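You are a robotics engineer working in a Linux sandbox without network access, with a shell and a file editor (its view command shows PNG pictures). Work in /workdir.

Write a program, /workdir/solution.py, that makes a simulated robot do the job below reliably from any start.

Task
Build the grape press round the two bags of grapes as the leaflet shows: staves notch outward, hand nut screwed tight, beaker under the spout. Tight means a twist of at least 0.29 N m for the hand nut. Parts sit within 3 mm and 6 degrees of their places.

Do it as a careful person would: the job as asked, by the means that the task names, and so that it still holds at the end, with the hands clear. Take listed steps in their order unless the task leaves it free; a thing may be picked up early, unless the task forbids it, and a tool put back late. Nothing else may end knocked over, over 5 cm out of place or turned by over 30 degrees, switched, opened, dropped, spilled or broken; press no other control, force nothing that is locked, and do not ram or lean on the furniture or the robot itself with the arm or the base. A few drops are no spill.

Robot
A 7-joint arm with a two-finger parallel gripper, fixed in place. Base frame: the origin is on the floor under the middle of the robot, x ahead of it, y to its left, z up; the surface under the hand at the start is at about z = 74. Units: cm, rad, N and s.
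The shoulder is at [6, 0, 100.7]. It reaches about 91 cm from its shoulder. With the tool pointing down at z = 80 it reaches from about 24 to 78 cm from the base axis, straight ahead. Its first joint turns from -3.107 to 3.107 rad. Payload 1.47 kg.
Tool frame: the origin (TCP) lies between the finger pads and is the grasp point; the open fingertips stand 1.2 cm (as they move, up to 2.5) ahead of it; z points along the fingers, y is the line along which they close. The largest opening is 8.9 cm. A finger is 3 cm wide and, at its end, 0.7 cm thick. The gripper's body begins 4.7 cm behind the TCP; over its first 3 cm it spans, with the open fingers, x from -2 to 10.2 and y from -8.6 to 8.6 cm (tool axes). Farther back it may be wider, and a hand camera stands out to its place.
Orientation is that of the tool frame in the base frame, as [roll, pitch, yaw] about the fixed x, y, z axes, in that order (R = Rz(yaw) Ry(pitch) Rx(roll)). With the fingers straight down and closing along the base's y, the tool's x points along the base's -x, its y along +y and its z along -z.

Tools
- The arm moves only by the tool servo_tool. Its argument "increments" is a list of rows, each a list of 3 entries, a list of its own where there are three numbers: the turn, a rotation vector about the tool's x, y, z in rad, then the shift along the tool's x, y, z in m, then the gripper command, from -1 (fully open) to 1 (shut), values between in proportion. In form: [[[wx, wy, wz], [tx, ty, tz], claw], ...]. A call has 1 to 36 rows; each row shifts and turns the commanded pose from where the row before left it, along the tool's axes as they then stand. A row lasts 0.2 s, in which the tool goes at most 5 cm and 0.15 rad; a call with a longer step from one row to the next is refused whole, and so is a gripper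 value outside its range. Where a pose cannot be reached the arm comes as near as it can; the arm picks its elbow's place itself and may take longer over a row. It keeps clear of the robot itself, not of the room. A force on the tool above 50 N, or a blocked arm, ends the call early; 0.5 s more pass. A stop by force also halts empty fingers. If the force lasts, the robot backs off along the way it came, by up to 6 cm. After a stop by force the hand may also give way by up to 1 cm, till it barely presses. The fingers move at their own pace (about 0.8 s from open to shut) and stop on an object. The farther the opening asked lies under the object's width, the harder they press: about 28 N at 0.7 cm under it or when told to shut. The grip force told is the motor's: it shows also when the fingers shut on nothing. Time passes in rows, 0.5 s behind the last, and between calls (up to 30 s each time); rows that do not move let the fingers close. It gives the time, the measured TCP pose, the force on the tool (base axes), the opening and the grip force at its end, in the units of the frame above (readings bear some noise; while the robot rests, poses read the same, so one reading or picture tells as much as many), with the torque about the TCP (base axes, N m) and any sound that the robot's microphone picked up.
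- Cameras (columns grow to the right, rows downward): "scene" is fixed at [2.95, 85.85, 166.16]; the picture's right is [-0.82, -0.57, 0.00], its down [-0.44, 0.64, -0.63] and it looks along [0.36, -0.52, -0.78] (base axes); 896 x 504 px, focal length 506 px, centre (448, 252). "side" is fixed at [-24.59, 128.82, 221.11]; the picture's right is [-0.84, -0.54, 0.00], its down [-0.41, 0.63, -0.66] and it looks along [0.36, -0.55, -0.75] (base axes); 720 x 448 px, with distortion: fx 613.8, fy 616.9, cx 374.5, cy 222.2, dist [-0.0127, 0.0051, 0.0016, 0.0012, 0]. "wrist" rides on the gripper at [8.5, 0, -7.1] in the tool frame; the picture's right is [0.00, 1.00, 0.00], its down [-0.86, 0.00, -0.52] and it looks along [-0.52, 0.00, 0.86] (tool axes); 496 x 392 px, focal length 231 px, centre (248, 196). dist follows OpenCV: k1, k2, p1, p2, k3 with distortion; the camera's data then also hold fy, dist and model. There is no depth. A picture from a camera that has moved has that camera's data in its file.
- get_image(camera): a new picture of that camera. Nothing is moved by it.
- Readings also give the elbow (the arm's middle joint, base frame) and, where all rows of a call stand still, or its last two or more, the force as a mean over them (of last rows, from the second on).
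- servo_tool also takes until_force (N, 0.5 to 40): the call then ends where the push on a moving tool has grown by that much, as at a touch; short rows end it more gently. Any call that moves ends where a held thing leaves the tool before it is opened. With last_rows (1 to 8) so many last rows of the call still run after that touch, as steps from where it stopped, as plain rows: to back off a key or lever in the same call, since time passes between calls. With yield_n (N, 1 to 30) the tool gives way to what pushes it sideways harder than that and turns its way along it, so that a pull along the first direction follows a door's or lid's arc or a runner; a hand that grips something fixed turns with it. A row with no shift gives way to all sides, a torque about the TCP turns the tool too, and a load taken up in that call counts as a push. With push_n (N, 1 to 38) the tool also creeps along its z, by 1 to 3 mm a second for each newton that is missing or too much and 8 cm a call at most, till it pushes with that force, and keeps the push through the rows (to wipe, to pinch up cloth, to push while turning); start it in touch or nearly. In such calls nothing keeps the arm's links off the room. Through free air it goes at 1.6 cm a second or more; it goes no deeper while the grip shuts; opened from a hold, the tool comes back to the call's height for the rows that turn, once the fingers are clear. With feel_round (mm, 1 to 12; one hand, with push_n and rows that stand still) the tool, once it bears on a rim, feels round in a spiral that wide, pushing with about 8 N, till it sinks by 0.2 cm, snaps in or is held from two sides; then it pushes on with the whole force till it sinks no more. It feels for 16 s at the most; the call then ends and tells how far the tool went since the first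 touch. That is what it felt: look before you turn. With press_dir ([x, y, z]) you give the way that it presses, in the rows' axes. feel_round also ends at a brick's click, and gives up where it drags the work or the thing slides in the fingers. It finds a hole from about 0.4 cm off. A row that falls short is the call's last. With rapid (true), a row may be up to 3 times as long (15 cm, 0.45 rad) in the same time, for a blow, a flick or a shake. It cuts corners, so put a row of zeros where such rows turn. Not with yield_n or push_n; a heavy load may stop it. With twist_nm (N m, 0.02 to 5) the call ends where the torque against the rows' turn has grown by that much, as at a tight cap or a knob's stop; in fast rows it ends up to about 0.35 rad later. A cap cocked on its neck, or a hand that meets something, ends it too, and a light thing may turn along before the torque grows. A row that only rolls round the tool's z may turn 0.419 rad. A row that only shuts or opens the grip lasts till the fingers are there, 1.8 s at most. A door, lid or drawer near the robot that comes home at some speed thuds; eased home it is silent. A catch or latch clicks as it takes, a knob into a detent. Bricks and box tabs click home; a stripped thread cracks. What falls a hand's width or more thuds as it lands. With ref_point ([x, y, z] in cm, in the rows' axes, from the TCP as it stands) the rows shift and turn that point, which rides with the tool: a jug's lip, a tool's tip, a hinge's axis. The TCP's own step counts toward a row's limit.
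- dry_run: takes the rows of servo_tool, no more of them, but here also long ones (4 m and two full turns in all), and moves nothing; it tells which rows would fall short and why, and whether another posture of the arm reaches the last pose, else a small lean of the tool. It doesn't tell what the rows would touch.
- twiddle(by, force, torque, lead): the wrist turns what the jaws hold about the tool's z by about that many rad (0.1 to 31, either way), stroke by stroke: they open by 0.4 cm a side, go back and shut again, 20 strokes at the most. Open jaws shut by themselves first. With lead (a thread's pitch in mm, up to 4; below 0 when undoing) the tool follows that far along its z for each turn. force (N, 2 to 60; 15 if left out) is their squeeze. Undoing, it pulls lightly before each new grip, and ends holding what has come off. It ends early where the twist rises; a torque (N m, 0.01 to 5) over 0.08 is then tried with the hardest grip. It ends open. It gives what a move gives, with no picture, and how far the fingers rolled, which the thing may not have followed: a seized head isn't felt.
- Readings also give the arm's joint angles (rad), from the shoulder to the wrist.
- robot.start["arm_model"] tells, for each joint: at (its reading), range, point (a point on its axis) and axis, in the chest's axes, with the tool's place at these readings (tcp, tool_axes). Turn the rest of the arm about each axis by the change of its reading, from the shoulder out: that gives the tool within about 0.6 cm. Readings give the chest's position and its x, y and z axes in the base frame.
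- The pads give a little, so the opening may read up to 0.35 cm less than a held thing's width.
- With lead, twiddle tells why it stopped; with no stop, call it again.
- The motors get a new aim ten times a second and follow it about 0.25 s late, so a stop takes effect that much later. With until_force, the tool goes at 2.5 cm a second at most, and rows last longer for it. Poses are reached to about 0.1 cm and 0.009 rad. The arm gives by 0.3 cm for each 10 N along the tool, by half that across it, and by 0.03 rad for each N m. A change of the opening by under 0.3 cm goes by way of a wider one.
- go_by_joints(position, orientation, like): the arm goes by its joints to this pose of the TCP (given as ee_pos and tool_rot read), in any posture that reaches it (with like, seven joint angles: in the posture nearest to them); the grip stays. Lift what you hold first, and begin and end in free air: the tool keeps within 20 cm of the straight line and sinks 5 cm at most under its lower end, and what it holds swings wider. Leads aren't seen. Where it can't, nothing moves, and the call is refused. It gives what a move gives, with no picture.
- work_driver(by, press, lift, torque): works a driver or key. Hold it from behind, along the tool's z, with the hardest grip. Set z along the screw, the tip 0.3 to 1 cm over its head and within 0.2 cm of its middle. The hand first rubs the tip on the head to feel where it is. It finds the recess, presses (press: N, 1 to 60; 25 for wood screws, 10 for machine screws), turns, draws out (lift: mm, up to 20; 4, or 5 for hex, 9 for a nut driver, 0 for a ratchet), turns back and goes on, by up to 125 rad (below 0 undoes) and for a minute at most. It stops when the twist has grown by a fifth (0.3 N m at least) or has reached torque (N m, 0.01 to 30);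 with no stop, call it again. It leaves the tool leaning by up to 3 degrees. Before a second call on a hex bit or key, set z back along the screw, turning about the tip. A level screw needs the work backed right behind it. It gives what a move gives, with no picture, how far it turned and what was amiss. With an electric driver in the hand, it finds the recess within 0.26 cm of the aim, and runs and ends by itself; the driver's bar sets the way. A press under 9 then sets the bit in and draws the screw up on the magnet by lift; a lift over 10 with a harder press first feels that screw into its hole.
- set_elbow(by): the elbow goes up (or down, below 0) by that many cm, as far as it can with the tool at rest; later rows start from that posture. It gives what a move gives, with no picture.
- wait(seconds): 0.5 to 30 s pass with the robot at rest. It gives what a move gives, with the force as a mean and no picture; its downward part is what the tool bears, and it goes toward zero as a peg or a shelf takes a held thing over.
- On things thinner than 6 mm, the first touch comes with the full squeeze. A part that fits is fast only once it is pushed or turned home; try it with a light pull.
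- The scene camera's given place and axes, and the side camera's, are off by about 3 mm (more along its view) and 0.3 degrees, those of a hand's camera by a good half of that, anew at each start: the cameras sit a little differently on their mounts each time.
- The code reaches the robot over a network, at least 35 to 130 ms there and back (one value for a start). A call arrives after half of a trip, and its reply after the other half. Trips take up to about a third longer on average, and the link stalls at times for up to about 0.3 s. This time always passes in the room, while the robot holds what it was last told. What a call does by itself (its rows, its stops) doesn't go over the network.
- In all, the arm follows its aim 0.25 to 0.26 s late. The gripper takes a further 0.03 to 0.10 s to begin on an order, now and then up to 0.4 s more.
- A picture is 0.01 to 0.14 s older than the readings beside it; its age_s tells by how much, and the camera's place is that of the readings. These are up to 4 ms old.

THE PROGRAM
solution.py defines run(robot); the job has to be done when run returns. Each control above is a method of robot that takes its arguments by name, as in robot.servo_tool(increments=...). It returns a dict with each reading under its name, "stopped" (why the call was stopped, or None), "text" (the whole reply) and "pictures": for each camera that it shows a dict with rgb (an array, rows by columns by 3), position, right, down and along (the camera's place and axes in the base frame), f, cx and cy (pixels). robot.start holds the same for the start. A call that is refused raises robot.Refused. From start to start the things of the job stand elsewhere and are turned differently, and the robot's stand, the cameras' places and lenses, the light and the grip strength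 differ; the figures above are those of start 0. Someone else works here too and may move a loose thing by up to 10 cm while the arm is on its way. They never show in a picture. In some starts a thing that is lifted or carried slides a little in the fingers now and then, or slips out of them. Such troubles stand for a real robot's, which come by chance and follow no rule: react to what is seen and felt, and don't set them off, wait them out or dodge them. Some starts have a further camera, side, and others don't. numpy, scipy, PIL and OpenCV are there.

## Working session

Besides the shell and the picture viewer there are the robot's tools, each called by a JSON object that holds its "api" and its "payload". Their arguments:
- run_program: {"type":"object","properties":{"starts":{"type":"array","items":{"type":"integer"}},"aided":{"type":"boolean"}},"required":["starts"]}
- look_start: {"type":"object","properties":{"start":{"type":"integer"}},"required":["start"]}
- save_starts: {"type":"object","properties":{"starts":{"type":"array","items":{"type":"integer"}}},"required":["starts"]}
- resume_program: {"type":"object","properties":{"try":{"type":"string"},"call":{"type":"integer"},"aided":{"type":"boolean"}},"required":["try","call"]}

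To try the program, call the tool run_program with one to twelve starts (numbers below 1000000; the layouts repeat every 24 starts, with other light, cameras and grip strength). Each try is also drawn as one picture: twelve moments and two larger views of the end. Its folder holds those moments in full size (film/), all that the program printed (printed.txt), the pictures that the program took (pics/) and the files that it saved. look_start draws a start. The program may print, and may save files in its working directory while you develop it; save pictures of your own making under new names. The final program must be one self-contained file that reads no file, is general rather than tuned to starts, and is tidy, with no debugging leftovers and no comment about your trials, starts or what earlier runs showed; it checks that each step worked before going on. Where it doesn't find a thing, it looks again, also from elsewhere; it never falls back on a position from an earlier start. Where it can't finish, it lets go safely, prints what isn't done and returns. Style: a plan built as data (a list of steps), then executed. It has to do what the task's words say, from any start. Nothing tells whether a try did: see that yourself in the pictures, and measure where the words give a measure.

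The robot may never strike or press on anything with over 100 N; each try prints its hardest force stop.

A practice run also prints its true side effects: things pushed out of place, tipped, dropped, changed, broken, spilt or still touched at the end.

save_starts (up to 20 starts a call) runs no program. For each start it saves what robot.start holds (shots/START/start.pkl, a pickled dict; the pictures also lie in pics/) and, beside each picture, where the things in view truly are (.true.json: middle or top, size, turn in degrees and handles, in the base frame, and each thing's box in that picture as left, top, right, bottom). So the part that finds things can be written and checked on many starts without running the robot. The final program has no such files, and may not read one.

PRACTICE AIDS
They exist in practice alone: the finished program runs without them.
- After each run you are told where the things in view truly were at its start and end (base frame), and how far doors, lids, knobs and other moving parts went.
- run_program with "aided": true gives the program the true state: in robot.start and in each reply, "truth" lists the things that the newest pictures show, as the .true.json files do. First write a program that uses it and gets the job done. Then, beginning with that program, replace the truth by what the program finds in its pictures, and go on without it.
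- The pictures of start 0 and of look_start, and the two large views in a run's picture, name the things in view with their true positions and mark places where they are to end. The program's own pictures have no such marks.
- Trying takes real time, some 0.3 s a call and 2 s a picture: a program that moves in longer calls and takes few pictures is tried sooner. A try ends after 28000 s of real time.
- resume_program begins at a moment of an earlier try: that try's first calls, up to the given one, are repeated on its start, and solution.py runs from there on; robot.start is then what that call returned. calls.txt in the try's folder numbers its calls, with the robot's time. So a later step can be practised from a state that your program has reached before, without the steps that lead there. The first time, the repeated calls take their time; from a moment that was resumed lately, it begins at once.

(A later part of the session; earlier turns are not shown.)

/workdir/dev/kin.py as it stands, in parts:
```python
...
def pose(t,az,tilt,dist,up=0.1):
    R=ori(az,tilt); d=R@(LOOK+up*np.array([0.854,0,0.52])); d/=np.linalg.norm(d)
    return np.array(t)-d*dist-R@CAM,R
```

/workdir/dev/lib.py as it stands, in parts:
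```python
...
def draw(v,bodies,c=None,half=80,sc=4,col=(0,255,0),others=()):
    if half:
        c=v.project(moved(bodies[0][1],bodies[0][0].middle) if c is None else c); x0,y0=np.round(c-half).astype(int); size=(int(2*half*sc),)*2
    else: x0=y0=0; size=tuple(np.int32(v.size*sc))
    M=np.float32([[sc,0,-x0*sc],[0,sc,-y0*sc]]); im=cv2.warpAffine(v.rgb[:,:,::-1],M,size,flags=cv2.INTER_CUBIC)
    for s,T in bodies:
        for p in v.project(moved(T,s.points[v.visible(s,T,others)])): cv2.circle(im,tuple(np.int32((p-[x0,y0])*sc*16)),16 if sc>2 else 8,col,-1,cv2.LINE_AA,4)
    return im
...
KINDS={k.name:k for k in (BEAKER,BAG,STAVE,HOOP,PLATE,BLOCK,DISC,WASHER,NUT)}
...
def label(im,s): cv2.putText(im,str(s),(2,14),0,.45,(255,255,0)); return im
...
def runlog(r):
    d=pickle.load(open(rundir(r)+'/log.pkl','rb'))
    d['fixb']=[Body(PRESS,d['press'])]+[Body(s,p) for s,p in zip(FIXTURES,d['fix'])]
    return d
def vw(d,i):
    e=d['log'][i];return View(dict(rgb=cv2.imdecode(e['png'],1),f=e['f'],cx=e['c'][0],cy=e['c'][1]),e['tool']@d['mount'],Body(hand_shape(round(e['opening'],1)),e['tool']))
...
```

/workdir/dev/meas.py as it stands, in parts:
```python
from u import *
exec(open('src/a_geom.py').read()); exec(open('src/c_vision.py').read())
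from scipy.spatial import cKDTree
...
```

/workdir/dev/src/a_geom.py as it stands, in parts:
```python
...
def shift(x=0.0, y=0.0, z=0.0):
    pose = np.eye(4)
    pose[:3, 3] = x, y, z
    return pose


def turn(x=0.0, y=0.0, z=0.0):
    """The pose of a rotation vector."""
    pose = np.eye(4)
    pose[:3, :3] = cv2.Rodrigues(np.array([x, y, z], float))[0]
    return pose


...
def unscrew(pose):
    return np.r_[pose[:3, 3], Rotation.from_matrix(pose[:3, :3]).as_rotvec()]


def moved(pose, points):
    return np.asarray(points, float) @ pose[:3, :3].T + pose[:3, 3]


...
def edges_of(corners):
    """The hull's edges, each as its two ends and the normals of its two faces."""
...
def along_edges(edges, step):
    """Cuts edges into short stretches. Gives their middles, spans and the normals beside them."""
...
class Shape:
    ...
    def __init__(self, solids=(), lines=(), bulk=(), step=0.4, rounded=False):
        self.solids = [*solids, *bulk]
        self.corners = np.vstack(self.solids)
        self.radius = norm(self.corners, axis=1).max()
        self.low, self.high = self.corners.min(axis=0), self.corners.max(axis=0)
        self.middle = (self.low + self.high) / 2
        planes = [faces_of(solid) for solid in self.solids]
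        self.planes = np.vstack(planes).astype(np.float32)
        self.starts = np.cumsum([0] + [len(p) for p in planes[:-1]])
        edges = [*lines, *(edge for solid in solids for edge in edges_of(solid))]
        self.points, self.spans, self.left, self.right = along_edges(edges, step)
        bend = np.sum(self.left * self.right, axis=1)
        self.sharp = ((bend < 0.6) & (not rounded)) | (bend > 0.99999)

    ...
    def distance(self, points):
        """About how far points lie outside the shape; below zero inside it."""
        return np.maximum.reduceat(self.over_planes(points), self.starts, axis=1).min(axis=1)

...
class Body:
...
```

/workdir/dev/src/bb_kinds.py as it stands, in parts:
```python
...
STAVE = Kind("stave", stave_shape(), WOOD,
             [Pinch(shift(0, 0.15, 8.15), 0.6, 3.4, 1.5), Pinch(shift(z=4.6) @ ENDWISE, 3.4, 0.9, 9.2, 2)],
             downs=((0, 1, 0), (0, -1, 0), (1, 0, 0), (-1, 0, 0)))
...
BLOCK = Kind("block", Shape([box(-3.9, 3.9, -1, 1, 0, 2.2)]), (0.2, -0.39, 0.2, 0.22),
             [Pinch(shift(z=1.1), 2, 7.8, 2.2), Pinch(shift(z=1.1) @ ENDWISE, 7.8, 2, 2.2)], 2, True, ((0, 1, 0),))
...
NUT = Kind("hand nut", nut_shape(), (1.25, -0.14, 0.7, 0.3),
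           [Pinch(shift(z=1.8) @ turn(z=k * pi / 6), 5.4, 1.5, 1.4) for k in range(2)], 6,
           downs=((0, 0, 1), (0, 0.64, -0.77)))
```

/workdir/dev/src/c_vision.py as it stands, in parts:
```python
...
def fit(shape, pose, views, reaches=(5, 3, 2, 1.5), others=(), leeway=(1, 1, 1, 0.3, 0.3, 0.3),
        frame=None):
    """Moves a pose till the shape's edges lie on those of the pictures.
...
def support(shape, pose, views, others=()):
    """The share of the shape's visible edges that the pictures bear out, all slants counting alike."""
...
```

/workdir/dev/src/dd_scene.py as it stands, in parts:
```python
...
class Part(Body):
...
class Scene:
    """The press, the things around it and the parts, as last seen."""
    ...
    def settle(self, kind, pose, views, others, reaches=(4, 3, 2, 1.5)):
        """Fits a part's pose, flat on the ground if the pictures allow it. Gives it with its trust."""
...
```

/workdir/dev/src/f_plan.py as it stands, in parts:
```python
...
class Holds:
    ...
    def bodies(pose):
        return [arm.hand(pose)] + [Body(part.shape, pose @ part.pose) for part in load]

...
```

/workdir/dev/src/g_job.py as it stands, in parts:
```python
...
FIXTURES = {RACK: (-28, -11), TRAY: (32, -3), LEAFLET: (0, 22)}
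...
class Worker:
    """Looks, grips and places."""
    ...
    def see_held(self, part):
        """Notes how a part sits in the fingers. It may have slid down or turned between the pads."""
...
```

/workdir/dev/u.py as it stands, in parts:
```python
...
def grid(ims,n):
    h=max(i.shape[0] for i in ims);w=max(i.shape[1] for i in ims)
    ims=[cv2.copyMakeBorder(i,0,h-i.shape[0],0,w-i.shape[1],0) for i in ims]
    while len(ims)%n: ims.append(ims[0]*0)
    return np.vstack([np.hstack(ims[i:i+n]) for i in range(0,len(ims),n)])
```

```bash
cd /workdir/dev && sed -n '/== hand nut/,$p' ../runs/016_start39/printed.txt | grep -E "twidd| u4 " | cut -c1-220; python - <<'E'
from lib import *
ims=[]
for s in (36,39):
    d=runlog(s); n=len(d['log'])
    for i in range(n-4,n): ims.append(label(draw(vw(d,i),[],c=moved(d['press'],[0,0,20]),half=80,sc=2),i))
for s in (29,):
    d=runlog(s); n=len(d['log'])
    for i in range(n-2,n): ims.append(label(draw(vw(d,i),[],c=moved(d['log'][i]['fits'][-1][1],[0,0,0]),half=160,sc=1),i))
d=runlog(32); n=len(d['log'])
for i in (n-8,n-1): ims.append(label(draw(vw(d,i),[(STAVE.shape,d['log'][i]['fits'][-1][1])],half=80,sc=2),i))
cv2.imwrite('/workdir/v/a.png',grid(ims,4))
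E
sed -n '/== stave 3/,/askew/p' ../runs/016_start32/printed.txt | cut -c1-160;  sed -n '/== washer/,/cannot/p' ../runs/016_start29/printed.txt | cut -c1-160
```

```text
  #583 servo18 u4 t1001 L[-0.05 -0.01 20.58] u-0,3 y120.3 F[0.6 0.4 0.2] o5.3 STOP stopped in row 8: touch 
  #585 twidd b20 l3 t0.4 t1064 L[0.05 -0.08 20.18] u-3,15 y-50.4 F[ 0.1 -0.9  0.3] o6.66  {'fingers rolled': 18.675, 'strokes': 7}
  #587 twidd b20 l3 t0.4 t1124 L[0.02 -0.01 19.80] u3,5 y-60.6 F[0.  0.8 0. ] o6.58  {'fingers rolled': 15.882, 'strokes': 6}
  #589 twidd b20 l3 t0.4 t1157 L[-0.04 0.06 19.76] u3,-18 y130.6 F[-0.2 -0.1 -0.1] o6.65 STOP the twist at the wrist rose to the torque asked for {'fingers rolled': 3.63, 'strokes': 4}
== stave 3 (call 160, cpu 46)
  #161 go_by  t282 T[4.37 -3.56 26.02] u4,-2v y30.1 F[-0.6  0.8 -0.4] o0.8  
  #162 go_by  t286 T[-25.12 -7.14 26.00] u-1,1v y-149.0 F[-1.   0.5 -0.7] o0.8  
  #163 go_by  t287 T[-25.14 -7.08 17.58] u1,2v y-149.1 F[-0.2  0.1  0.3] o0.8  
  #164 PIC 51
  #165 go_by  t291 T[-21.81 -8.03 17.21] u-197,148v y53.7 F[-0.2 -0.2  0.7] o0.8  
  #166 PIC 52
    settle stave: [-24.48 -6.81 1.10] u0,0 y2.5 trust 0.55 moved [0.07 0.02] each [0.61 0.49]
    grip w 0.6 [-23.99 -6.64 11.31] u-259,-11v y2.5 tip [-0.14  0.15  7.84] cost 0.54
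  #167 servo3  t293 T[-21.79 -8.04 17.17] u-198,148v y53.7 F[0.  0.  0.1] o2.19  
  #168 go_by  t294 T[-22.82 -6.58 15.63] u-257,-11v y2.6 F[0.7 0.9 0.4] o2.19  
  #169 PIC 53
    settle stave: [-24.49 -6.82 1.10] u0,0 y2.7 trust 0.58 moved [0.02 0.  ] each [0.59 0.5  0.62]
  #170 servo10 u6 t297 T[-24.00 -6.65 11.32] u-257,-12v y2.7 F[-0.3 -0.5  0.3] o2.19  
  #171 servo3  t298 T[-24.00 -6.65 11.31] u-257,-12v y2.7 F[-0.6  0.6  0.2] o0.58  
  #172 servo8 u12 t301 L[-24.47 -6.77 5.04] u0,-0 y2.6 F[-1.1 -0.1  0.1] o0.58  
  #173 PIC 54
    held: change [0.005, 0.002, 0.022, -0.002, -0.019, 0.004] [0.65 0.65] [-24.64 -6.81 5.02] u19,3 y2.4
  #174 go_by  t303 L[-24.59 -6.85 23.49] u17,9 y2.3 F[ 0.1  0.3 -0.2] o0.58  
  #175 go_by  t306 L[5.42 0.04 23.50] u4,1 y90.0 F[0.7 0.1 0.7] o0.58  
  #176 go_by  t307 L[5.42 -0.05 14.14] u4,1 y90.0 F[ 0.   0.4 -0.1] o0.58  
  #177 PIC 55
    held: change [-0.096, -0.005, -0.401, 0.002, 0.032, -0.0] [0.59 0.75] [5.40 0.23 14.55] u7,-30 y90.0
  !! Trouble the stave sits askew in the fingers
== washer (call 630, cpu 125)
  #631 go_by  t1110 T[11.17 -13.09 14.56] u244,165v y-145.8 F[-0.1  1.2 -0.4] o5.84  
  #632 PIC 188
  #633 go_by  t1114 T[11.50 -12.73 14.66] u-4,-1v y34.2 F[ 0.6 -1.2  0.5] o5.84  
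  #634 go_by  t1115 T[11.50 -12.72 12.25] u-4,-1v y34.3 F[0.2 0.4 0. ] o5.84  
  #635 PIC 189
    settle washer: [11.09 -13.13 0.00] u-0,0 y85.0 trust 0.89 moved [0.06 0.  ] each [0.86 0.88]
    grip w 3 [11.09 -13.13 2.64] u0,-0v y85.0 tip [0.   0.   0.14] cost 3.34
  #636 servo3  t1117 T[11.49 -12.70 12.23] u-4,-1v y34.3 F[ 0.4 -0.3  0.3] o4.64  
  #637 go_by  t1119 T[11.04 -13.14 10.82] u0,-4v y84.9 F[-0.7 -0.1  0.2] o4.64  
  #638 go_by  t1120 T[11.11 -13.14 7.15] u-1,-5v y84.8 F[-0.1 -0.7  0. ] o4.64  
  #639 PIC 190
    settle washer: [11.08 -13.11 0.00] u-0,0 y-98.0 trust 0.90 moved [0.02 0.05] each [0.86 0.87 0.9 ]
  #640 servo10 u6 t1122 T[11.08 -13.22 2.72] u-1,-4v y82.0 F[ 0.2 -0.6 -0.5] o4.64  
  #641 servo3  t1124 T[11.10 -13.24 2.70] u-1,-4v y82.0 F[-0.5  0.6 -0.1] o2.79  
  #642 servo8 u12 t1126 L[11.07 -13.20 3.98] u0,-0 y-98.0 F[ 0.2 -0.2 -0.3] o2.79  
  #643 PIC 191
    held: change [-0.004, 0.004, -0.037, -0.0, 0.002, 0.0] [0.83 0.83] [11.07 -13.20 4.02] u-0,-2 y-98.1
  #644 go_by  t1128 L[11.09 -13.22 16.55] u-0,-2 y-98.1 F[ 0.6  1.  -0.4] o2.79  
  #645 go_by  t1130 L[2.99 -3.44 21.95] u-10,8 y-71.0 F[-1. -1. -2.] o0.0 STOP the held thing left the tool {'heard': 'thud'}
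  #646 servo3  t1131 T[2.97 -3.55 24.79] u10,-9v y109.1 F[-0.2  0.   1. ] o3.27  
  !! Trouble the part slipped out of the fingers
washer: the part slipped out of the fingers
  #647 go_by  t1132 T[2.97 -3.58 26.03] u10,-7v y109.1 F[-1.1  0.1 -0.4] o3.27  
  #648 go_by  t1136 T[5.58 -5.13 26.46] u-146,200v y-77.6 F[-0.6 -0.2  0.3] o3.27  
  #649 go_by  t1137 T[5.56 -5.09 24.37] u-146,200v y-77.6 F[ 1.2  0.  -0.4] o3.27  
  #650 PIC 192
  #651 go_by  t1141 T[8.78 -2.49 23.77] u-240,-172v y104.0 F[-0.4  0.   0. ] o3.27  
  #652 PIC 193
  #653 go_by  t1143 T[-0.64 -9.42 23.46] u238,172v y125.3 F[ 0.6  0.  -0.6] o3.27  
  #654 PIC 194
  #655 go_by  t1146 T[-25.38 -8.00 29.12] u-206,136v y123.8 F[-0.7 -0.2  0.5] o3.27  
  #656 PIC 195
  #657 go_by  t1148 T[-29.60 -14.33 27.87] u-43,380v y170.8 F[ 0.2 -0.6 -0.3] o3.27  
  #658 PIC 196
  #659 go_by  t1151 T[14.06 -5.62 29.47] u-112,219v y-131.6 F[ 0.  -0.3 -0.4] o3.27  
  #660 PIC 197
  #661 go_by  t1157 T[42.74 -5.87 27.38] u2,7v y-51.5 F[-0.3  0.5  0.2] o3.27  
  #662 PIC 198
  #663 go_by  t1160 T[43.85 4.80 27.29] u-5,0v y38.8 F[-0.5 -0.9  0. ] o3.27  
  #664 PIC 199
  #665 go_by  t1161 T[12.22 7.18 27.34] u-0,0v y71.8 F[ 0.4 -0.2  0.1] o3.27  
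  #666 PIC 200
    found washer [4.39 -5.47 1.14] u62,-149 y83.0 0.38
  #667 go_by  t1168 T[9.29 -13.47 15.93] u-40,548v y172.6 F[1.6 0.6 0.3] o3.27  
  #668 go_by  t1169 T[9.30 -13.50 12.16] u-41,550v y172.6 F[-0.6 -0.1  0.1] o3.27  
  #669 PIC 201
  #670 go_by  t1172 T[10.37 -12.65 12.20] u-503,221v y78.3 F[0.8 0.7 0.4] o3.27  
  #671 PIC 202
    settle washer: [4.45 -5.53 1.17] u-5,-10 y84.0 trust 0.54 moved [0.09 0.16] each [0.53 0.5 ]
  !! Trouble the hand cannot get at the washer
```

View /workdir/v/a.png

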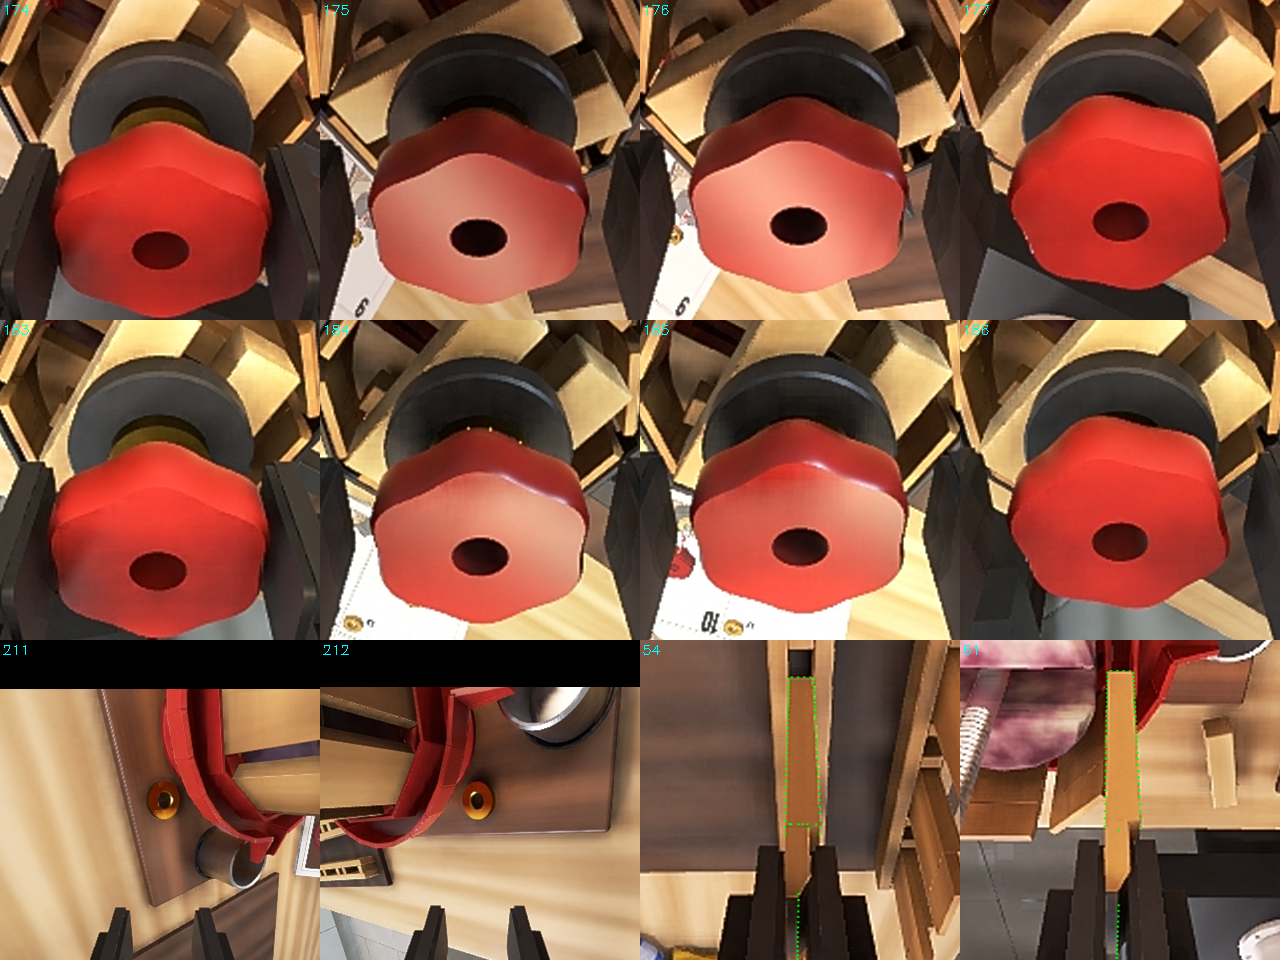

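```bash
cd /workdir && F='s/ F\[[^]]*\]//; s/go_by  t[0-9]+/go/; s/stopped in row//; s/ each .*//'; sed -n '/== bag 1/,/== stave 1/p' runs/016_start29/printed.txt | grep -vE "PIC|go_by  t[0-9]+ T" | sed -E "$F" | cut -c1-140;  sed -n '/== disc/,/== washer/p' runs/016_start29/printed.txt | grep -vE "PIC|go_by  t[0-9]+ T" | sed -E "$F" | cut -c1-140 | head -42
```

```text
== bag 1 (call 54, cpu 36)
    settle bag: [35.04 16.29 0.01] u-0,0 y107.4 trust 0.67 moved [0.05 0.05]
    grip w 3.8 [35.89 13.58 5.65] u-77,247v y107.4 tip [2.21 0.   2.51] cost 1.97
  #59 servo3  t130 T[35.56 16.36 14.81] u-2,4v y-1.8 o5.44  
    settle bag: [35.06 16.29 5.81] u0,-0v y-73.0 trust 0.72 moved [0.02 0.01]
  #63 servo10 u6 t137 T[35.82 13.60 5.67] u-77,245v y107.0 o5.44  
  #64 servo3  t138 T[35.88 13.62 5.69] u-77,247v y107.0 o3.69  
  #65 servo8 u12 t141 L[35.00 16.29 9.73] u-1,-2v y-73.0 o3.69  
    held: change [-0.324, -0.012, 1.311, 0.007, 0.054, -0.012] [0.11 0.67] [34.98 16.22 8.51] u-20,48v y-72.2
  #67 go L[34.94 16.25 14.46] u-20,46v y-72.2 o3.69  
  #68 go L[-0.08 4.20 19.01] u0,2v y-180.0 o3.69  
    held: change [0.009, -0.003, -0.017, -0.002, 0.011, 0.0] [0.78 0.78] [-0.08 4.20 19.06] u12,1v y180.0
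  #70 servo6 u6 t148 L[-0.04 2.62 17.07] u3,-3v y-179.9 o3.69  
  #71 servo3 u6 t149 L[0.06 2.72 15.55] u3,-3v y-179.9 o3.69  
    held: change [0.004, -0.006, -0.008, 0.001, -0.001, -0.003] [0.81 0.81] [0.07 2.73 15.56] u1,-2v y-179.8
  #73 servo1 u10 t150 L[0.08 2.71 15.42] u1,-2v y-179.8 o3.69  
  #74 servo22 u4 t152 L[0.06 2.71 14.44] u3,-3v y-179.8 o3.69 STOP  9: touch 
  #75 servo2 u15 t153 L[-0.01 2.65 15.46] u1,-1v y-179.9 o3.69  
    held: change [0.005, -0.005, -0.011, 0.001, -0.002, -0.001] [0.79 0.79] [-0.01 2.65 15.47] u-0,-1v y-179.8
  #77 servo1 u10 t154 L[-0.01 2.65 15.44] u-0,-1v y-179.7 o3.69  
  #78 servo22 u4 t156 L[-0.06 2.62 14.54] u2,-3v y-179.7 o3.69 STOP  9: touch 
  #79 servo2 u15 t157 L[-0.09 2.70 15.38] u-0,-2v y-179.7 o3.69  
    held: change [0.003, -0.0, -0.004, -0.0, 0.0, 0.002] [0.79 0.79] [-0.09 2.69 15.38] u-0,-2v y-179.8
  #81 servo1 u10 t158 L[0.06 2.61 15.41] u-0,-2v y-179.8 o3.69  
  #82 servo22 u4 t162 L[-0.02 2.65 13.38] u7,-4v y-179.8 o3.69 STOP  17: touch 
  #83 servo5 u15 t164 L[0.03 2.71 15.38] u2,4v y-179.9 o3.63  
    held: change [0.003, 0.005, 0.0, -0.002, 0.002, 0.006] [0.82 0.82] [0.04 2.69 15.38] u4,3v y179.7
  #85 servo1 u10 t165 L[-0.06 2.64 15.32] u4,1v y179.7 o3.63  
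  #86 servo22 u4 t167 L[-0.04 2.63 14.55] u7,1v y179.8 o3.63 STOP  9: touch 
  #87 servo2 u15 t168 L[-0.10 2.60 15.50] u-3,-1v y179.9 o3.63  
    held: change [0.001, -0.003, 0.011, 0.002, -0.003, -0.0] [0.77 0.77] [-0.10 2.60 15.49] u-6,0v y179.9
  #89 servo1 u10 t169 L[-0.07 2.74 15.50] u1,3v y179.9 o3.63  
  #90 servo22 u4 t171 L[-0.01 2.71 14.56] u2,1v y179.9 o3.63 STOP  8: touch 
  #91 servo2 u15 t172 L[-0.22 2.71 15.47] u1,3v y179.9 o3.63  
    held: change [0.004, 0.002, -0.003, -0.0, 0.001, 0.003] [0.77 0.77] [-0.22 2.71 15.48] u2,3v y179.8
  #93 servo1 u10 t173 L[-0.33 2.67 15.52] u2,3v y179.8 o3.63  
  #94 servo22 u4 t176 L[-0.14 2.61 14.65] u3,1v y179.7 o3.63 STOP  8: touch 
  #95 servo2 u15 t176 L[-0.26 2.55 15.39] u2,3v y179.8 o3.63  
    held: change [0.0, -0.004, 0.011, 0.001, -0.003, -0.001] [0.75 0.75] [-0.25 2.55 15.37] u-1,4v y179.8
  #97 servo1 u10 t177 L[0.09 2.62 15.33] u-1,4v y179.7 o3.63  
  #98 servo22 u4 t182 L[-0.16 2.75 13.11] u4,0v y-179.9 o3.63 STOP  20: touch 
  #99 servo3  t183 T[-2.70 2.77 14.34] u205,-8v y-0.3 o4.08  
  #100 servo9 u12 t186 T[-2.68 2.63 18.44] u205,-7v y-0.3 o4.08  
  #101 servo5 u12 t187 T[-2.68 4.21 20.27] u205,-7v y-0.4 o4.08  
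    settle bag: [-0.01 2.72 13.05] u16,11v y177.8 trust 0.81 moved [0.16 0.04]
== bag 2 (call 108, cpu 42)
    settle bag: [48.05 1.79 0.01] u-0,0 y109.7 trust 0.73 moved [0.17 0.01]
    grip w 3.8 [47.09 4.47 5.66] u88,-244v y109.7 tip [2.21 0.   3.29] cost 1.97
  #113 servo3  t216 T[48.67 1.53 14.81] u-2,1v y-17.9 o5.36  
    settle bag: [48.06 1.81 0.01] u-0,0 y109.3 trust 0.69 moved [0.02 0.01]
  #117 servo9 u6 t222 T[47.11 4.29 5.71] u82,-246v y109.2 o5.36  
  #118 servo3  t224 T[47.12 4.31 5.75] u84,-245v y109.2 o3.71  
  #119 servo9 u12 t226 L[48.05 1.85 3.91] u2,-1 y109.1 o3.71  
    held: change [0.02, -0.003, 0.082, -0.004, 0.0, 0.004] [0.72 0.72] [48.06 1.85 3.83] u-2,-3 y109.0
  !! Trouble the bag sits askew in the fingers
bag 2: the bag sits askew in the fingers
    held: change [0.006, -0.002, 0.032, -0.001, -0.006, 0.002] [0.71 0.71] [48.07 1.82 3.81] u-5,2 y108.9
  #122 go L[48.01 1.80 8.53] u-4,3 y108.9 o3.71  
  #123 go L[26.07 -9.89 8.47] u1,1 y90.2 o3.71  
  #124 go L[26.02 -9.98 5.15] u1,1 y90.2 o3.71  
    held: change [0.001, 0.001, 0.013, -0.002, -0.001, -0.001] [0.64 0.64] [26.03 -9.99 5.14] u-0,2 y90.2
  #126 servo6 u6 t233 L[26.00 -10.00 2.21] u-0,2 y90.2 o3.71  
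    held: change [-0.008, 0.001, -0.022, 0.001, 0.002, -0.004] [0.63 0.63] [26.00 -10.00 2.23] u2,0 y90.4
  #128 servo1 u10 t234 L[25.99 -9.97 2.09] u1,-2 y89.9 o3.71  
  #129 servo12 u4 t236 L[25.99 -9.97 1.00] u-2,3 y90.0 o3.71 STOP  9: touch 
  #130 servo3  t238 T[25.89 -7.34 6.86] u-4,-257v y90.0 o4.13  
  #131 servo9 u12 t240 T[26.12 -7.16 10.94] u-4,-257v y90.0 o4.13  
    settle bag: [25.91 -10.05 1.02] u-20,10 y90.7 trust 0.80 moved [0.11 0.02]
    grip w 3.8 [25.76 -7.15 6.64] u23,-268v y90.4 tip [2.21 0.   3.29] cost 1.97
  #136 servo3  t253 T[26.57 -9.80 15.82] u-4,1v y10.9 o5.4  
    settle bag: [25.90 -10.01 1.10] u-0,0 y90.3 trust 0.72 moved [0.09 0.02]
  #139 servo9 u6 t258 T[25.88 -7.14 6.69] u5,-260v y90.2 o5.4  
  #140 servo3  t260 T[25.90 -7.17 6.69] u7,-260v y90.2 o3.7  
  #141 servo9 u12 t262 L[25.97 -10.08 5.26] u-6,-1 y90.3 o3.7  
    held: change [0.008, -0.004, 0.037, 0.0, 0.012, 0.003] [0.65 0.65] [25.96 -10.03 5.19] u-6,-13 y90.1
  #143 go L[26.00 -10.00 23.66] u-6,-13 y90.1 o3.59  {'heard': 'thud'}
  #144 go L[18.08 -6.68 24.04] u28,-21 y120.2 o0.0 STOP the held thing left the tool 
  #145 servo3  t268 T[16.67 -4.51 29.62] u115,-213v y121.0 o4.06  
  !! Trouble the part slipped out of the fingers
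bag 2: the part slipped out of the fingers
    found bag [26.08 -10.07 1.11] u-0,0 y97.3 0.79
    settle bag: [26.10 -10.09 1.00] u-23,3 y98.0 trust 0.80 moved [0.11 0.03]
    grip w 3.8 [25.57 -7.26 6.63] u58,-259v y97.6 tip [2.21 0.   3.29] cost 1.97
  #156 servo3  t290 T[26.66 -9.90 15.95] u-4,3v y11.1 o5.34  
    settle bag: [26.09 -10.09 1.10] u-0,0 y97.8 trust 0.71 moved [0.11 0.02]
  #159 servo9 u6 t296 T[25.57 -7.26 6.83] u37,-254v y97.9 o5.34  
  #160 servo3  t297 T[25.60 -7.27 6.85] u37,-254v y97.9 o3.68  
  #161 servo8 u12 t299 L[26.13 -10.23 5.06] u-1,-2 y97.9 o3.68  
    held: change [0.005, -0.004, 0.03, -0.002, 0.011, 0.007] [0.65 0.65] [26.13 -10.18 5.00] u-4,-13 y97.6
  #163 go L[26.14 -10.19 23.56] u-4,-13 y97.6 o3.68  
  #164 go L[-0.00 -4.13 23.48] u-3,1 y180.0 o3.68  
  #165 go L[0.04 -4.11 13.26] u-1,1 y179.8 o3.68  
    held: change [0.007, -0.002, 0.022, -0.0, -0.003, -0.0] [0.62 0.62] [0.05 -4.11 13.24] u-4,1 y179.8
  #167 servo5 u6 t306 L[0.05 -2.59 11.15] u-6,1 y179.8 o3.68  
  #168 servo3 u6 t307 L[-0.08 -2.73 9.70] u-6,1 y179.9 o3.68  
    held: change [0.006, -0.002, 0.016, 0.003, -0.004, -0.003] [0.63 0.63] [-0.07 -2.74 9.69] u-10,5 y180.0
  #170 servo1 u10 t308 L[-0.09 -2.59 9.59] u4,1 y179.9 o3.68  
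  #171 servo22 u4 t313 L[-0.02 -2.60 7.10] u4,0 y180.0 o3.68 STOP  21: touch 
  #172 servo3  t314 T[-2.94 -2.62 12.92] u257,0v y-179.8 o4.08  
  #173 servo8 u12 t316 T[-2.82 -2.68 16.93] u257,0v y-179.8 o4.08  
  #174 servo6 u12 t318 T[-2.72 -4.24 19.04] u257,0v y-179.8 o4.08  
    settle bag: [0.03 -2.65 7.17] u2,-12 y-179.4 trust 0.84 moved [0.1  0.02]
== stave 1 (call 178, cpu 62)
== disc (call 557, cpu 113)
    settle disc: [0.17 -15.47 0.00] u-0,0 y81.5 trust 0.87 moved [0.07 0.06]
    grip w 5.56 [0.17 -15.47 2.43] u0,-0v y141.5 tip [0.  0.  0.2] cost 1.47
  #563 servo3  t994 T[2.49 -16.84 12.16] u-186,168v y69.3 o7.2  
    settle disc: [0.15 -15.48 0.00] u-0,0 y133.4 trust 0.85 moved [0.02 0.14]
  #568 servo10 u6 t1001 T[0.08 -15.39 2.40] u5,-3v y133.7 o7.2  
  #569 servo3  t1003 T[0.11 -15.38 2.39] u5,-3v y133.3 o5.48  
  #570 servo9 u12 t1005 L[0.14 -15.52 3.94] u-1,-1 y133.3 o5.48  
    held: change [-0.004, 0.003, 0.024, 0.002, 0.028, -0.0] [0.71 0.71] [0.13 -15.51 3.92] u19,-20 y133.3
  #572 go L[0.13 -15.49 20.55] u23,-19 y133.3 o0.0 STOP the held thing left the tool {'heard': 'thud'}
  #573 servo3  t1010 T[0.07 -15.43 22.95] u1,-3v y133.3 o5.87  
  !! Trouble the part slipped out of the fingers
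disc: the part slipped out of the fingers
    found disc [5.83 -12.42 0.00] u-0,-0 y95.8 0.84
    settle disc: [5.80 -12.42 0.00] u-0,0 y98.4 trust 0.85 moved [0.03 0.05]
    grip w 5.56 [5.65 -12.08 2.43] u0,-0v y-66.6 tip [0.38 0.   0.2 ] cost 1.62
  #584 servo3  t1035 T[7.96 -14.15 12.17] u-152,190v y61.3 o7.17  
    settle disc: [5.80 -12.44 0.00] u-0,0 y112.2 trust 0.83 moved [0.02 0.02]
  #589 servo10 u6 t1045 T[5.65 -11.99 2.30] u-1,2v y-67.6 o7.17  
  #590 servo3  t1047 T[5.65 -12.00 2.30] u-0,2v y-68.1 o5.59  
  #591 servo9 u12 t1049 L[5.87 -12.51 4.22] u-1,-0 y111.9 o5.59  
    held: change [-0.006, 0.004, -0.028, 0.0, 0.029, 0.001] [0.7 0.7] [5.88 -12.53 4.26] u-11,26 y111.9
  #593 go L[5.90 -12.52 23.56] u-11,26 y111.9 o5.59  
  #594 go L[-0.02 -0.08 23.38] u1,-0 y-59.9 o5.59  
    held: change [-0.004, 0.007, -0.005, 0.0, -0.002, 0.001] [0.66 0.66] [-0.01 -0.08 23.38] u-0,2 y-59.9
  #596 servo4 u6 t1058 L[0.03 -0.02 21.52] u-0,2 y-59.9 o5.59  
    held: change [-0.002, 0.005, -0.001, 0.0, 0.0, 0.001] [0.69 0.69] [0.04 -0.02 21.53] u0,2 y-59.9
  #598 servo1 u10 t1059 L[0.05 -0.03 21.48] u0,2 y-59.9 o5.59  
  #599 servo30 u4 t1062 L[0.03 -0.01 19.63] u-0,3 y-59.9 o5.59 STOP  14: touch 
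  #600 servo4 u15 t1064 L[0.04 -0.05 21.40] u-1,1 y-59.9 o5.59  
    held: change [-0.001, 0.003, 0.002, 0.001, 0.0, 0.0] [0.68 0.68] [0.04 -0.05 21.39] u-0,2 y-60.0
  #602 servo1 u10 t1065 L[0.14 -0.19 21.38] u-0,4 y-60.0 o5.59  
  #603 servo30 u4 t1067 L[0.05 -0.01 20.71] u3,-4 y-60.1 o5.59 STOP  8: touch 
  #604 servo2 u15 t1068 L[-0.01 -0.12 21.51] u2,0 y-60.0 o5.59  
    held: change [-0.001, 0.002, 0.002, 0.0, 0.0, 0.0] [0.66 0.66] [-0.01 -0.12 21.51] u2,0 y-60.0
  #606 servo1 u10 t1069 L[-0.02 -0.03 21.51] u2,0 y-60.0 o5.59  
  #607 servo30 u4 t1073 L[0.01 -0.05 19.27] u2,0 y-60.0 o5.59 STOP  17: touch 
  #608 servo5 u15 t1074 L[0.05 -0.06 21.51] u2,0 y-60.0 o5.59  
    held: change [-0.0, -0.001, 0.002, 0.0, -0.0, -0.0] [0.69 0.69] [0.05 -0.06 21.51] u2,1 y-60.0
  #610 servo1 u10 t1075 L[0.09 -0.16 21.52] u2,1 y-60.0 o5.59  
  #611 servo30 u4 t1078 L[0.09 -0.04 20.80] u8,-7 y-60.0 o5.59 STOP  8: touch 
  #612 servo2 u15 t1078 L[0.18 -0.05 21.41] u4,4 y-60.0 o5.59  
```

```bash
cd /workdir && F='s/ F\[[^]]*\]//; s/go_by  t[0-9]+/go/; s/stopped in row//'; sed -n '/== stave 5/,/== stave 6/p' runs/016_start39/printed.txt | grep -vE "PIC|go_by  t[0-9]+ T" | sed -E "$F" | cut -c1-140 | head -14; sed -n '/== block 1/,/== block 2/p' runs/016_start39/printed.txt | grep -vE "PIC|go_by  t[0-9]+ T" | sed -E "$F" | cut -c1-140 | head -13; sed -n '/== half plate 2/,/== block 1/p' runs/016_start36/printed.txt | grep -vE "PIC|go_by  t[0-9]+ T" | sed -E "$F" | cut -c1-140 | head -13; for s in 36 29 39; do sed -n '/== stave 1/,/== hoop/p' runs/016_start$s/printed.txt | grep -E "servo2[0-9] u12" | sed -E 's/.*L\[[^ ]+ [^ ]+ ([^]]+)\].*/\1/' | tr '\n' ' '; echo; done; grep -h "held" runs/016_start39/printed.txt | awk -F'[][, ]+' '($6>0.15||$6<-0.15||$8>0.06||$8<-0.06)' | cut -c1-130
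```

```text
== stave 5 (call 219, cpu 52)
    settle stave: [-29.00 -6.88 1.10] u-0,-0 y-3.4 trust 0.63 moved [0.03 0.01] each [0.62 0.61]
    grip w 0.6 [-28.50 -6.76 11.31] u-258,15v y176.6 tip [-0.14  0.15  7.84] cost 0.54
  #225 servo3  t392 T[-26.57 -8.62 17.36] u-165,179v y43.1 o2.19  
    settle stave: [-29.02 -6.88 1.10] u-0,-0 y-3.2 trust 0.63 moved [0.02 0.  ] each [0.61 0.63 0.6 ]
  #228 servo10 u6 t398 T[-28.49 -6.64 11.27] u-261,15v y176.6 o2.19  
  #229 servo3  t400 T[-28.48 -6.64 11.29] u-261,15v y176.6 o0.61  
  #230 servo9 u12 t402 L[-29.09 -6.89 4.53] u-0,-2 y-3.4 o0.04 STOP  9: the held thing left the tool 
  #231 servo3  t403 T[-28.55 -6.80 14.66] u-261,17v y176.6 o0.8  
  !! Trouble the part slipped out of the fingers
stave 5: the part slipped out of the fingers
    found staves 1
    settle stave: [-29.02 -6.84 1.09] u-0,-0 y-3.1 trust 0.63 moved [0.04 0.  ] each [0.62 0.62]
    grip w 0.6 [-28.52 -6.72 11.31] u-258,14v y176.9 tip [-0.14  0.15  7.84] cost 0.54
== block 1 (call 429, cpu 74)
    settle block: [-1.30 -16.43 -0.00] u-0,-0 y124.1 trust 0.77 moved [0.02 0.  ] each [0.77 0.73]
    grip w 7.8 [-1.31 -16.43 2.71] u0,0v y34.1 tip [0. 0. 1.] cost 0.62
  #435 servo3  t762 T[-0.76 -16.20 13.14] u-3,3v y22.6 o8.85  
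    settle block: [-1.30 -16.43 -0.00] u-0,-0 y124.1 trust 0.50 moved [0. 0.] each [0.78 0.73 0.02]
  !! Trouble the block is not where it was
block 1: the block is not where it was
    settle block: [-1.30 -16.26 -0.00] u-0,0 y129.2 trust 0.03 moved [0.17 0.09] each [0.04 0.02]
  !! Trouble the block is not where it was
block 1: the block is not where it was
    found block [4.96 -17.21 -0.00] u-0,-0 y-55.8 0.83
    settle block: [4.97 -17.20 -0.00] u-0,-0 y-55.7 trust 0.78 moved [0.02 0.  ] each [0.8  0.74]
    grip w 7.8 [4.97 -17.20 2.71] u0,0v y34.3 tip [-0.  -0.   1.2] cost 0.62
== half plate 2 (call 388, cpu 70)
    settle plate: [37.43 3.19 1.10] u-0,0 y1.6 trust 0.82 moved [0.03 0.  ] each [0.85 0.77]
    grip w 6.16 [37.47 1.79 4.64] u0,-0v y91.6 tip [-0.   -1.4   1.42] cost 2.25
  #393 servo3  t736 T[38.04 3.18 14.54] u4,-2v y-18.4 o7.79  
    settle plate: [37.43 3.19 1.10] u-0,0 y1.6 trust 0.54 moved [0. 0.] each [0.85 0.77 0.  ]
  !! Trouble the plate is not where it was
half plate 2: the plate is not where it was
    settle plate: [37.37 3.01 1.10] u0,0 y3.0 trust 0.01 moved [0.19 0.02] each [0.01 0.  ]
  !! Trouble the plate is not where it was
half plate 2: the plate is not where it was
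    found plate [33.05 10.03 1.10] u-0,0 y-5.2 0.84
    settle plate: [33.03 10.03 1.10] u-0,0 y-5.2 trust 0.86 moved [0.01 0.  ] each [0.87 0.83]
    grip w 6.16 [32.91 8.64 4.64] u0,-0v y84.8 tip [-0.   -1.4   1.42] cost 2.25
7.14 7.15 7.14 8.84 8.96 7.08 7.16 7.12 7.20 8.79 6.93 
7.17 7.15 7.22 7.23 7.21 7.41 7.12 7.25 
7.06 7.19 7.17 7.26 7.29 7.06 7.12 7.13 
    held: change [0.088, -0.004, 0.355, 0.005, 0.288, -0.005] [0.57 0.73] [-2.54 -5.56 14.17] u285,10 y0.0
    held: change [-0.026, -0.001, -0.045, -0.004, -0.271, -0.001] [0.55 0.74] [2.41 -5.36 14.64] u-267,-3 y0.0
  #230 servo9 u12 t402 L[-29.09 -6.89 4.53] u-0,-2 y-3.4 F[-0.3 -0.7 -0.1] o0.04 STOP stopped in row 9: the held thing left the to
    held: change [0.174, 0.001, 0.639, -0.003, -0.004, -0.001] [0.05 0.72] [-3.90 3.82 13.59] u4,7 y-135.0
    held: change [0.017, -0.01, 0.262, 0.001, -0.022, 0.0] [0.71 0.71] [-0.00 4.07 18.67] u2,24 y-0.0
```

```bash
cd /workdir/dev && python - <<'E'
p='src/a_geom.py'; s=open(p).read()
s=s.replace('''        edges = [*lines, *(edge for solid in solids for edge in edges_of(solid))]
        self.points, self.spans, self.left, self.right = along_edges(edges, step)
''','''        edges = along_edges([edge for solid in solids for edge in edges_of(solid)], step)
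        points, _, left, right = edges
        filled = [self.distance(points + 0.03 * way) < -1e-3 for way in (left - right, right - left, left + right)]
        seam = (filled[0] | filled[1]) & ~filled[2]
        self.points, self.spans, self.left, self.right = np.hstack([along_edges(lines, step), edges[:, ~seam]])
''')
open(p,'w').write(s)
E
cat >> lib.py <<'E'
def scene_at(d,i):
    sc=Scene(d['press'])
    for s,p in zip(FIXTURES,d['fix']): sc.fixtures[s]=Body(s,p)
    sc.parts=[Part(KINDS[k],p) for k,p in d['log'][i]['parts']]
    return sc
E
cat > t11.py <<'E'
from lib import *
for r in sys.argv[1:]:
    d=runlog(r);L=d['log'];out=[]
    for i in range(1,len(L)):
        e=L[i]
        if e['fits'] and not e['load'] and L[i-1]['fits'] and np.allclose(e['fits'][0][1],L[i-1]['fits'][0][1]) and e['fits'][0][0] in('stave','block','hand nut','beaker'):
            k=KINDS[e['fits'][0][0]];sc=scene_at(d,i);T=e['fits'][0][1];part=min(sc.parts,key=lambda p:norm(p.middle-moved(T,k.shape.middle)));V=[vw(d,i-1),vw(d,i)]
            M=shift(*k.shape.middle)
            alts=[turn(),turn(z=pi),turn(x=pi),turn(y=pi)] if k is STAVE else [turn(),turn(x=pi/2)] if k is BLOCK else [turn(),turn(x=pi)]
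            t=np.array([sc.settle(k,T@M@a@inv(M),V,sc.bodies(part))[1] for a in alts]);out.append('%s%s %.2f:%s'%(k.name[:2],'P' if T[2,3]>80 else '',t[0],','.join('%.2f'%x for x in t[1:]/t[0])))
    print(r,' '.join(out))
    for i in range(1,len(L)):
        e=L[i]
        if e['load'] and e['load'][0][0]=='stave':
            class A: pose=e['tool']
            w=Worker.__new__(Worker);w.arm=A;w.scene=scene_at(d,i);w.snap=lambda:vw(d,i)
            if not L[i-1]['load']: part=Part(STAVE,e['load'][0][1]);print('|',end='')
            b=part.pose;r=w.see_held(part);c=unscrew(shift(z=-1.5)@part.pose@inv(b)@shift(z=1.5));print('(%.2f %.3f %.2f)'%(c[2],c[4],r[1]),end='')
    print()
E
export OMP_NUM_THREADS=1 OPENBLAS_NUM_THREADS=1; python t11.py 016_start32 016_start36 > /tmp/o1 2>&1 & python t11.py 016_start29 016_start39 > /tmp/o2 2>&1; wait; cat /tmp/o1 /tmp/o2; cat ../runs/01[46]*/printed.txt | sed -n '/== bag 1/,/== stave 1/p' | grep -E "servo22 u4" | sed -E 's/.*L\[([^]]+)\] u[-0-9,]+(v?).*/\1\2/' | tr '\n' ';'
```

```text
016_start32 be 0.83:0.87 be 0.80:1.01 st 0.64:0.61,0.84,0.80 stP 0.70:0.47,0.79,0.82 st 0.69:0.54,0.78,0.77 stP 0.76:0.53,0.73,0.72 st 0.65:0.62,0.86,0.78
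|(-0.00 -0.016 0.52)(-0.02 0.005 0.74)(-0.02 0.001 0.82)|(-0.05 -0.015 0.69)(-0.00 0.007 0.79)(0.00 -0.002 0.82)|(0.01 -0.018 0.75)(-0.05 0.006 0.87)(-0.02 0.002 0.88)(-0.01 0.001 0.87)(-0.00 0.000 0.87)(0.00 -0.000 0.86)(0.00 0.000 0.87)(-0.00 -0.000 0.87)
016_start36 be 0.84:0.83 be 0.75:0.98 st 0.60:0.60,0.82,0.83 stP 0.73:0.64,0.69,0.71 st 0.62:0.43,0.76,0.82 stP 0.67:0.52,0.71,0.76 st 0.68:0.66,0.66,0.65 stP 0.76:0.72,0.84,0.85 st 0.72:0.44,0.81,0.80 stP 0.75:0.63,0.82,0.82 st 0.63:0.50,0.78,0.79 stP 0.68:0.65,0.70,0.75 st 0.69:0.55,0.82,0.81 stP 0.70:0.39,0.66,0.71 st 0.62:0.66,0.73,0.80 stP 0.77:0.67,0.80,0.84 st 0.66:0.43,0.80,0.81 stP 0.80:0.61,0.79,0.83 bl 0.79:0.67 blP 0.85:0.78 bl 0.88:0.76 blP 0.87:0.78 ha 0.84:0.36
|(-0.02 -0.030 0.49)(0.00 0.022 0.81)(-0.01 0.001 0.83)|(-0.00 -0.012 0.80)(0.01 0.003 0.71)(0.00 -0.003 0.65)|(0.07 -0.038 0.72)(-0.01 0.032 0.67)(-0.01 0.000 0.61)|(0.00 -0.022 0.61)(-0.01 -0.002 0.62)(0.01 0.001 0.41)(0.00 0.006 0.60)(0.00 0.002 0.49)|(0.01 0.006 0.62)(0.01 -0.004 0.63)(0.11 0.015 0.72)|(0.01 -0.016 0.63)(0.01 -0.002 0.61)(0.00 -0.001 0.64)|(-0.00 0.003 0.71)(-0.01 -0.000 0.83)(-0.01 -0.001 0.73)|(-0.00 -0.001 0.63)(-0.02 0.001 0.79)(-0.01 0.000 0.81)(-0.02 -0.003 0.65)(-0.02 -0.000 0.56)
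016_start29 be 0.87:0.79 be 0.72:1.02 st 0.61:0.54,0.75,0.80 stP 0.70:0.50,0.73,0.75 st 0.60:0.58,0.73,0.73 stP 0.77:0.41,0.67,0.69 st 0.62:0.49,0.82,0.76 stP 0.78:0.66,0.76,0.77 st 0.69:0.55,0.79,0.84 stP 0.67:0.68,0.91,0.90 st 0.62:0.51,0.84,0.82 stP 0.72:0.63,0.69,0.72 st 0.66:0.65,0.73,0.84 stP 0.72:0.40,0.78,0.81 st 0.64:0.59,0.72,0.78 stP 0.72:0.72,0.82,0.84 st 0.59:0.70,0.87,0.84 stP 0.79:0.55,0.83,0.89 bl 0.89:0.80 blP 0.80:0.77 bl 0.76:0.73 blP 0.82:0.77
|(0.78 0.259 0.68)(-0.66 -0.144 0.59)(0.20 -0.106 0.61)|(0.02 -0.038 0.76)(0.01 0.033 0.75)(-0.00 0.002 0.74)(0.00 -0.004 0.76)|(0.00 -0.016 0.71)(-0.04 0.005 0.91)(-0.01 0.001 0.87)|(-0.02 -0.009 0.85)(-0.01 0.004 0.76)(-0.01 0.001 0.81)|(0.01 0.001 0.65)(0.01 -0.000 0.58)(0.01 -0.002 0.48)|(0.02 -0.006 0.67)(-0.01 -0.003 0.66)(-0.37 0.006 0.50)|(0.02 0.006 0.69)(-0.00 -0.017 0.61)(0.00 -0.004 0.57)|(0.01 -0.006 0.68)(-0.00 -0.004 0.70)(0.00 -0.005 0.56)
016_start39 be 0.85:0.85 be 0.76:0.88 st 0.68:0.49,0.73,0.77 stP 0.71:0.60,0.77,0.82 st 0.66:0.52,0.76,0.75 stP 0.74:0.60,0.64,0.65 st 0.67:0.53,0.84,0.86 stP 0.69:0.68,0.81,0.82 st 0.67:0.57,0.83,0.76 stP 0.73:0.67,0.84,0.85 st 0.64:0.62,0.80,0.80 st 0.66:0.56,0.76,0.80 stP 0.67:0.47,0.77,0.78 st 0.67:0.65,0.77,0.74 stP 0.69:0.63,0.66,0.70 st 0.65:0.59,0.87,0.86 stP 0.75:0.75,0.85,0.88 st 0.68:0.59,0.75,0.82 stP 0.75:0.65,0.79,0.85 bl 0.77:0.95 bl 0.03:0.83 bl 0.78:0.77 blP 0.75:0.87 bl 0.82:0.73 blP 0.87:0.82 ha 0.79:0.35
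|(-0.04 -0.023 0.62)(-0.00 0.005 0.72)(-0.01 -0.003 0.70)(0.00 0.003 0.73)(-0.01 0.001 0.74)(-0.02 0.002 0.81)|(-0.01 -0.022 0.71)(-0.04 0.009 0.73)(-0.01 -0.001 0.70)|(0.01 -0.016 0.83)(-0.04 0.005 0.88)(0.00 -0.001 0.92)|(-0.02 -0.013 0.78)(-0.02 0.004 0.76)(-0.01 -0.000 0.85)|(0.01 0.001 0.69)(-0.00 -0.004 0.62)(0.01 -0.001 0.63)|(0.02 -0.013 0.64)(0.57 -0.002 0.61)(-0.01 0.002 0.68)(-0.00 0.000 0.55)|(0.01 0.002 0.71)(-0.01 -0.000 0.75)(-0.01 -0.001 0.68)|(0.04 0.000 0.70)(-0.01 -0.001 0.73)(-0.00 -0.003 0.54)
-0.06 2.65 12.93v;0.09 -2.66 12.92v;0.06 2.71 14.44v;-0.06 2.62 14.54v;-0.02 2.65 13.38v;-0.04 2.63 14.55v;-0.01 2.71 14.56v;-0.14 2.61 14.65v;-0.16 2.75 13.11v;-0.02 -2.60 7.10;-0.07 2.70 12.95v;-0.07 -2.69 12.95v;-0.02 2.57 12.94v;0.06 -2.58 14.15v;-0.02 -2.67 12.95v;0.07 2.64 7.14;-0.06 -2.64 7.27;
```

```bash
cd /workdir/dev && python - <<'E'
from lib import *
for s in (36,39):
    d=runlog(s);n=len(d['log'])
    for i in range(n-4,n):
        v=vw(d,i);best=max(((support(NUT.shape,T,[v]),T) for T in [fit(NUT.shape,d['press']@shift(z=z)@turn(z=a),[v],leeway=(.03,.03,1,.01,.01,1)) for z in (19.6,20,20.4) for a in np.arange(4)*pi/12]),key=lambda x:x[0])
        print(s,i,round(best[0],2),unscrew(inv(d['press'])@best[1]),unscrew(inv(d['press'])@d['log'][i]['tool'])[:3])
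E
sed -n '/== disc/,/== washer/p' ../runs/016_start29/printed.txt | grep -E " u4 |settle" | tail -5 | cut -c1-150; grep -h -A30 "== disc" ../runs/016_start3[69]/printed.txt | grep " u4 " | cut -c1-120
```

```text
36 174 0.88 [ 0.016 -0.006 20.515 -0.001 -0.     1.051] [-0.005  0.042 23.298]
36 175 0.89 [-0.001 -0.009 19.997 -0.     0.003  0.515] [ 0.005 -0.018 22.828]
36 176 0.89 [ 0.009 -0.005 19.563 -0.     0.004  0.513] [ 0.005 -0.008 22.438]
36 177 0.83 [ 0.001  0.003 19.469 -0.002 -0.001  0.403] [-0.025  0.042 22.388]
39 183 0.86 [-0.02  -0.03  20.522  0.001 -0.003  0.01 ] [-0.024 -0.005 23.169]
39 184 0.89 [-0.006  0.002 20.008 -0.003 -0.     0.186] [ 0.018 -0.048 22.769]
39 185 0.89 [ 0.008  0.004 19.578 -0.005  0.002  0.035] [ 0.004  0.009 22.389]
39 186 0.84 [-0.001  0.001 19.492  0.002  0.     0.434] [-0.003  0.016 22.349]
  #611 servo30 u4 t1078 L[0.09 -0.04 20.80] u8,-7 y-60.0 F[ 0.9  0.9 -1.8] o5.59 STOP stopped in row 8: touch 
  #615 servo30 u4 t1082 L[0.02 -0.03 20.35] u7,-5 y-59.9 F[ 3.4  2.  -2.4] o5.59 STOP stopped in row 8: touch 
  #619 servo30 u4 t1086 L[0.19 -0.30 20.87] u4,0 y-60.0 F[-0.1 -0.6 -0.6] o5.59 STOP stopped in row 8: touch 
  #623 servo30 u4 t1094 L[0.02 0.05 17.71] u-1,-2 y-60.0 F[-0.4 -0.1 -1.6] o5.59 STOP stopped in row 28: touch 
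    settle disc: [-0.06 0.03 17.74] u-16,-5 y-61.2 trust 0.75 moved [0.09 0.03] each [0.72 0.76]
  #513 servo30 u4 t937 L[0.01 -0.09 19.00] u-2,10v y-60.0 F[ 0.6 -0.3 -1.7] o5.39 STOP stopped in row 28: touch 
  #527 servo30 u4 t909 L[-0.02 0.03 21.85] u-1,-4v y-74.8 F[-0.6  0.1 -1.5] o5.41 STOP stopped in row 8: touch 
```

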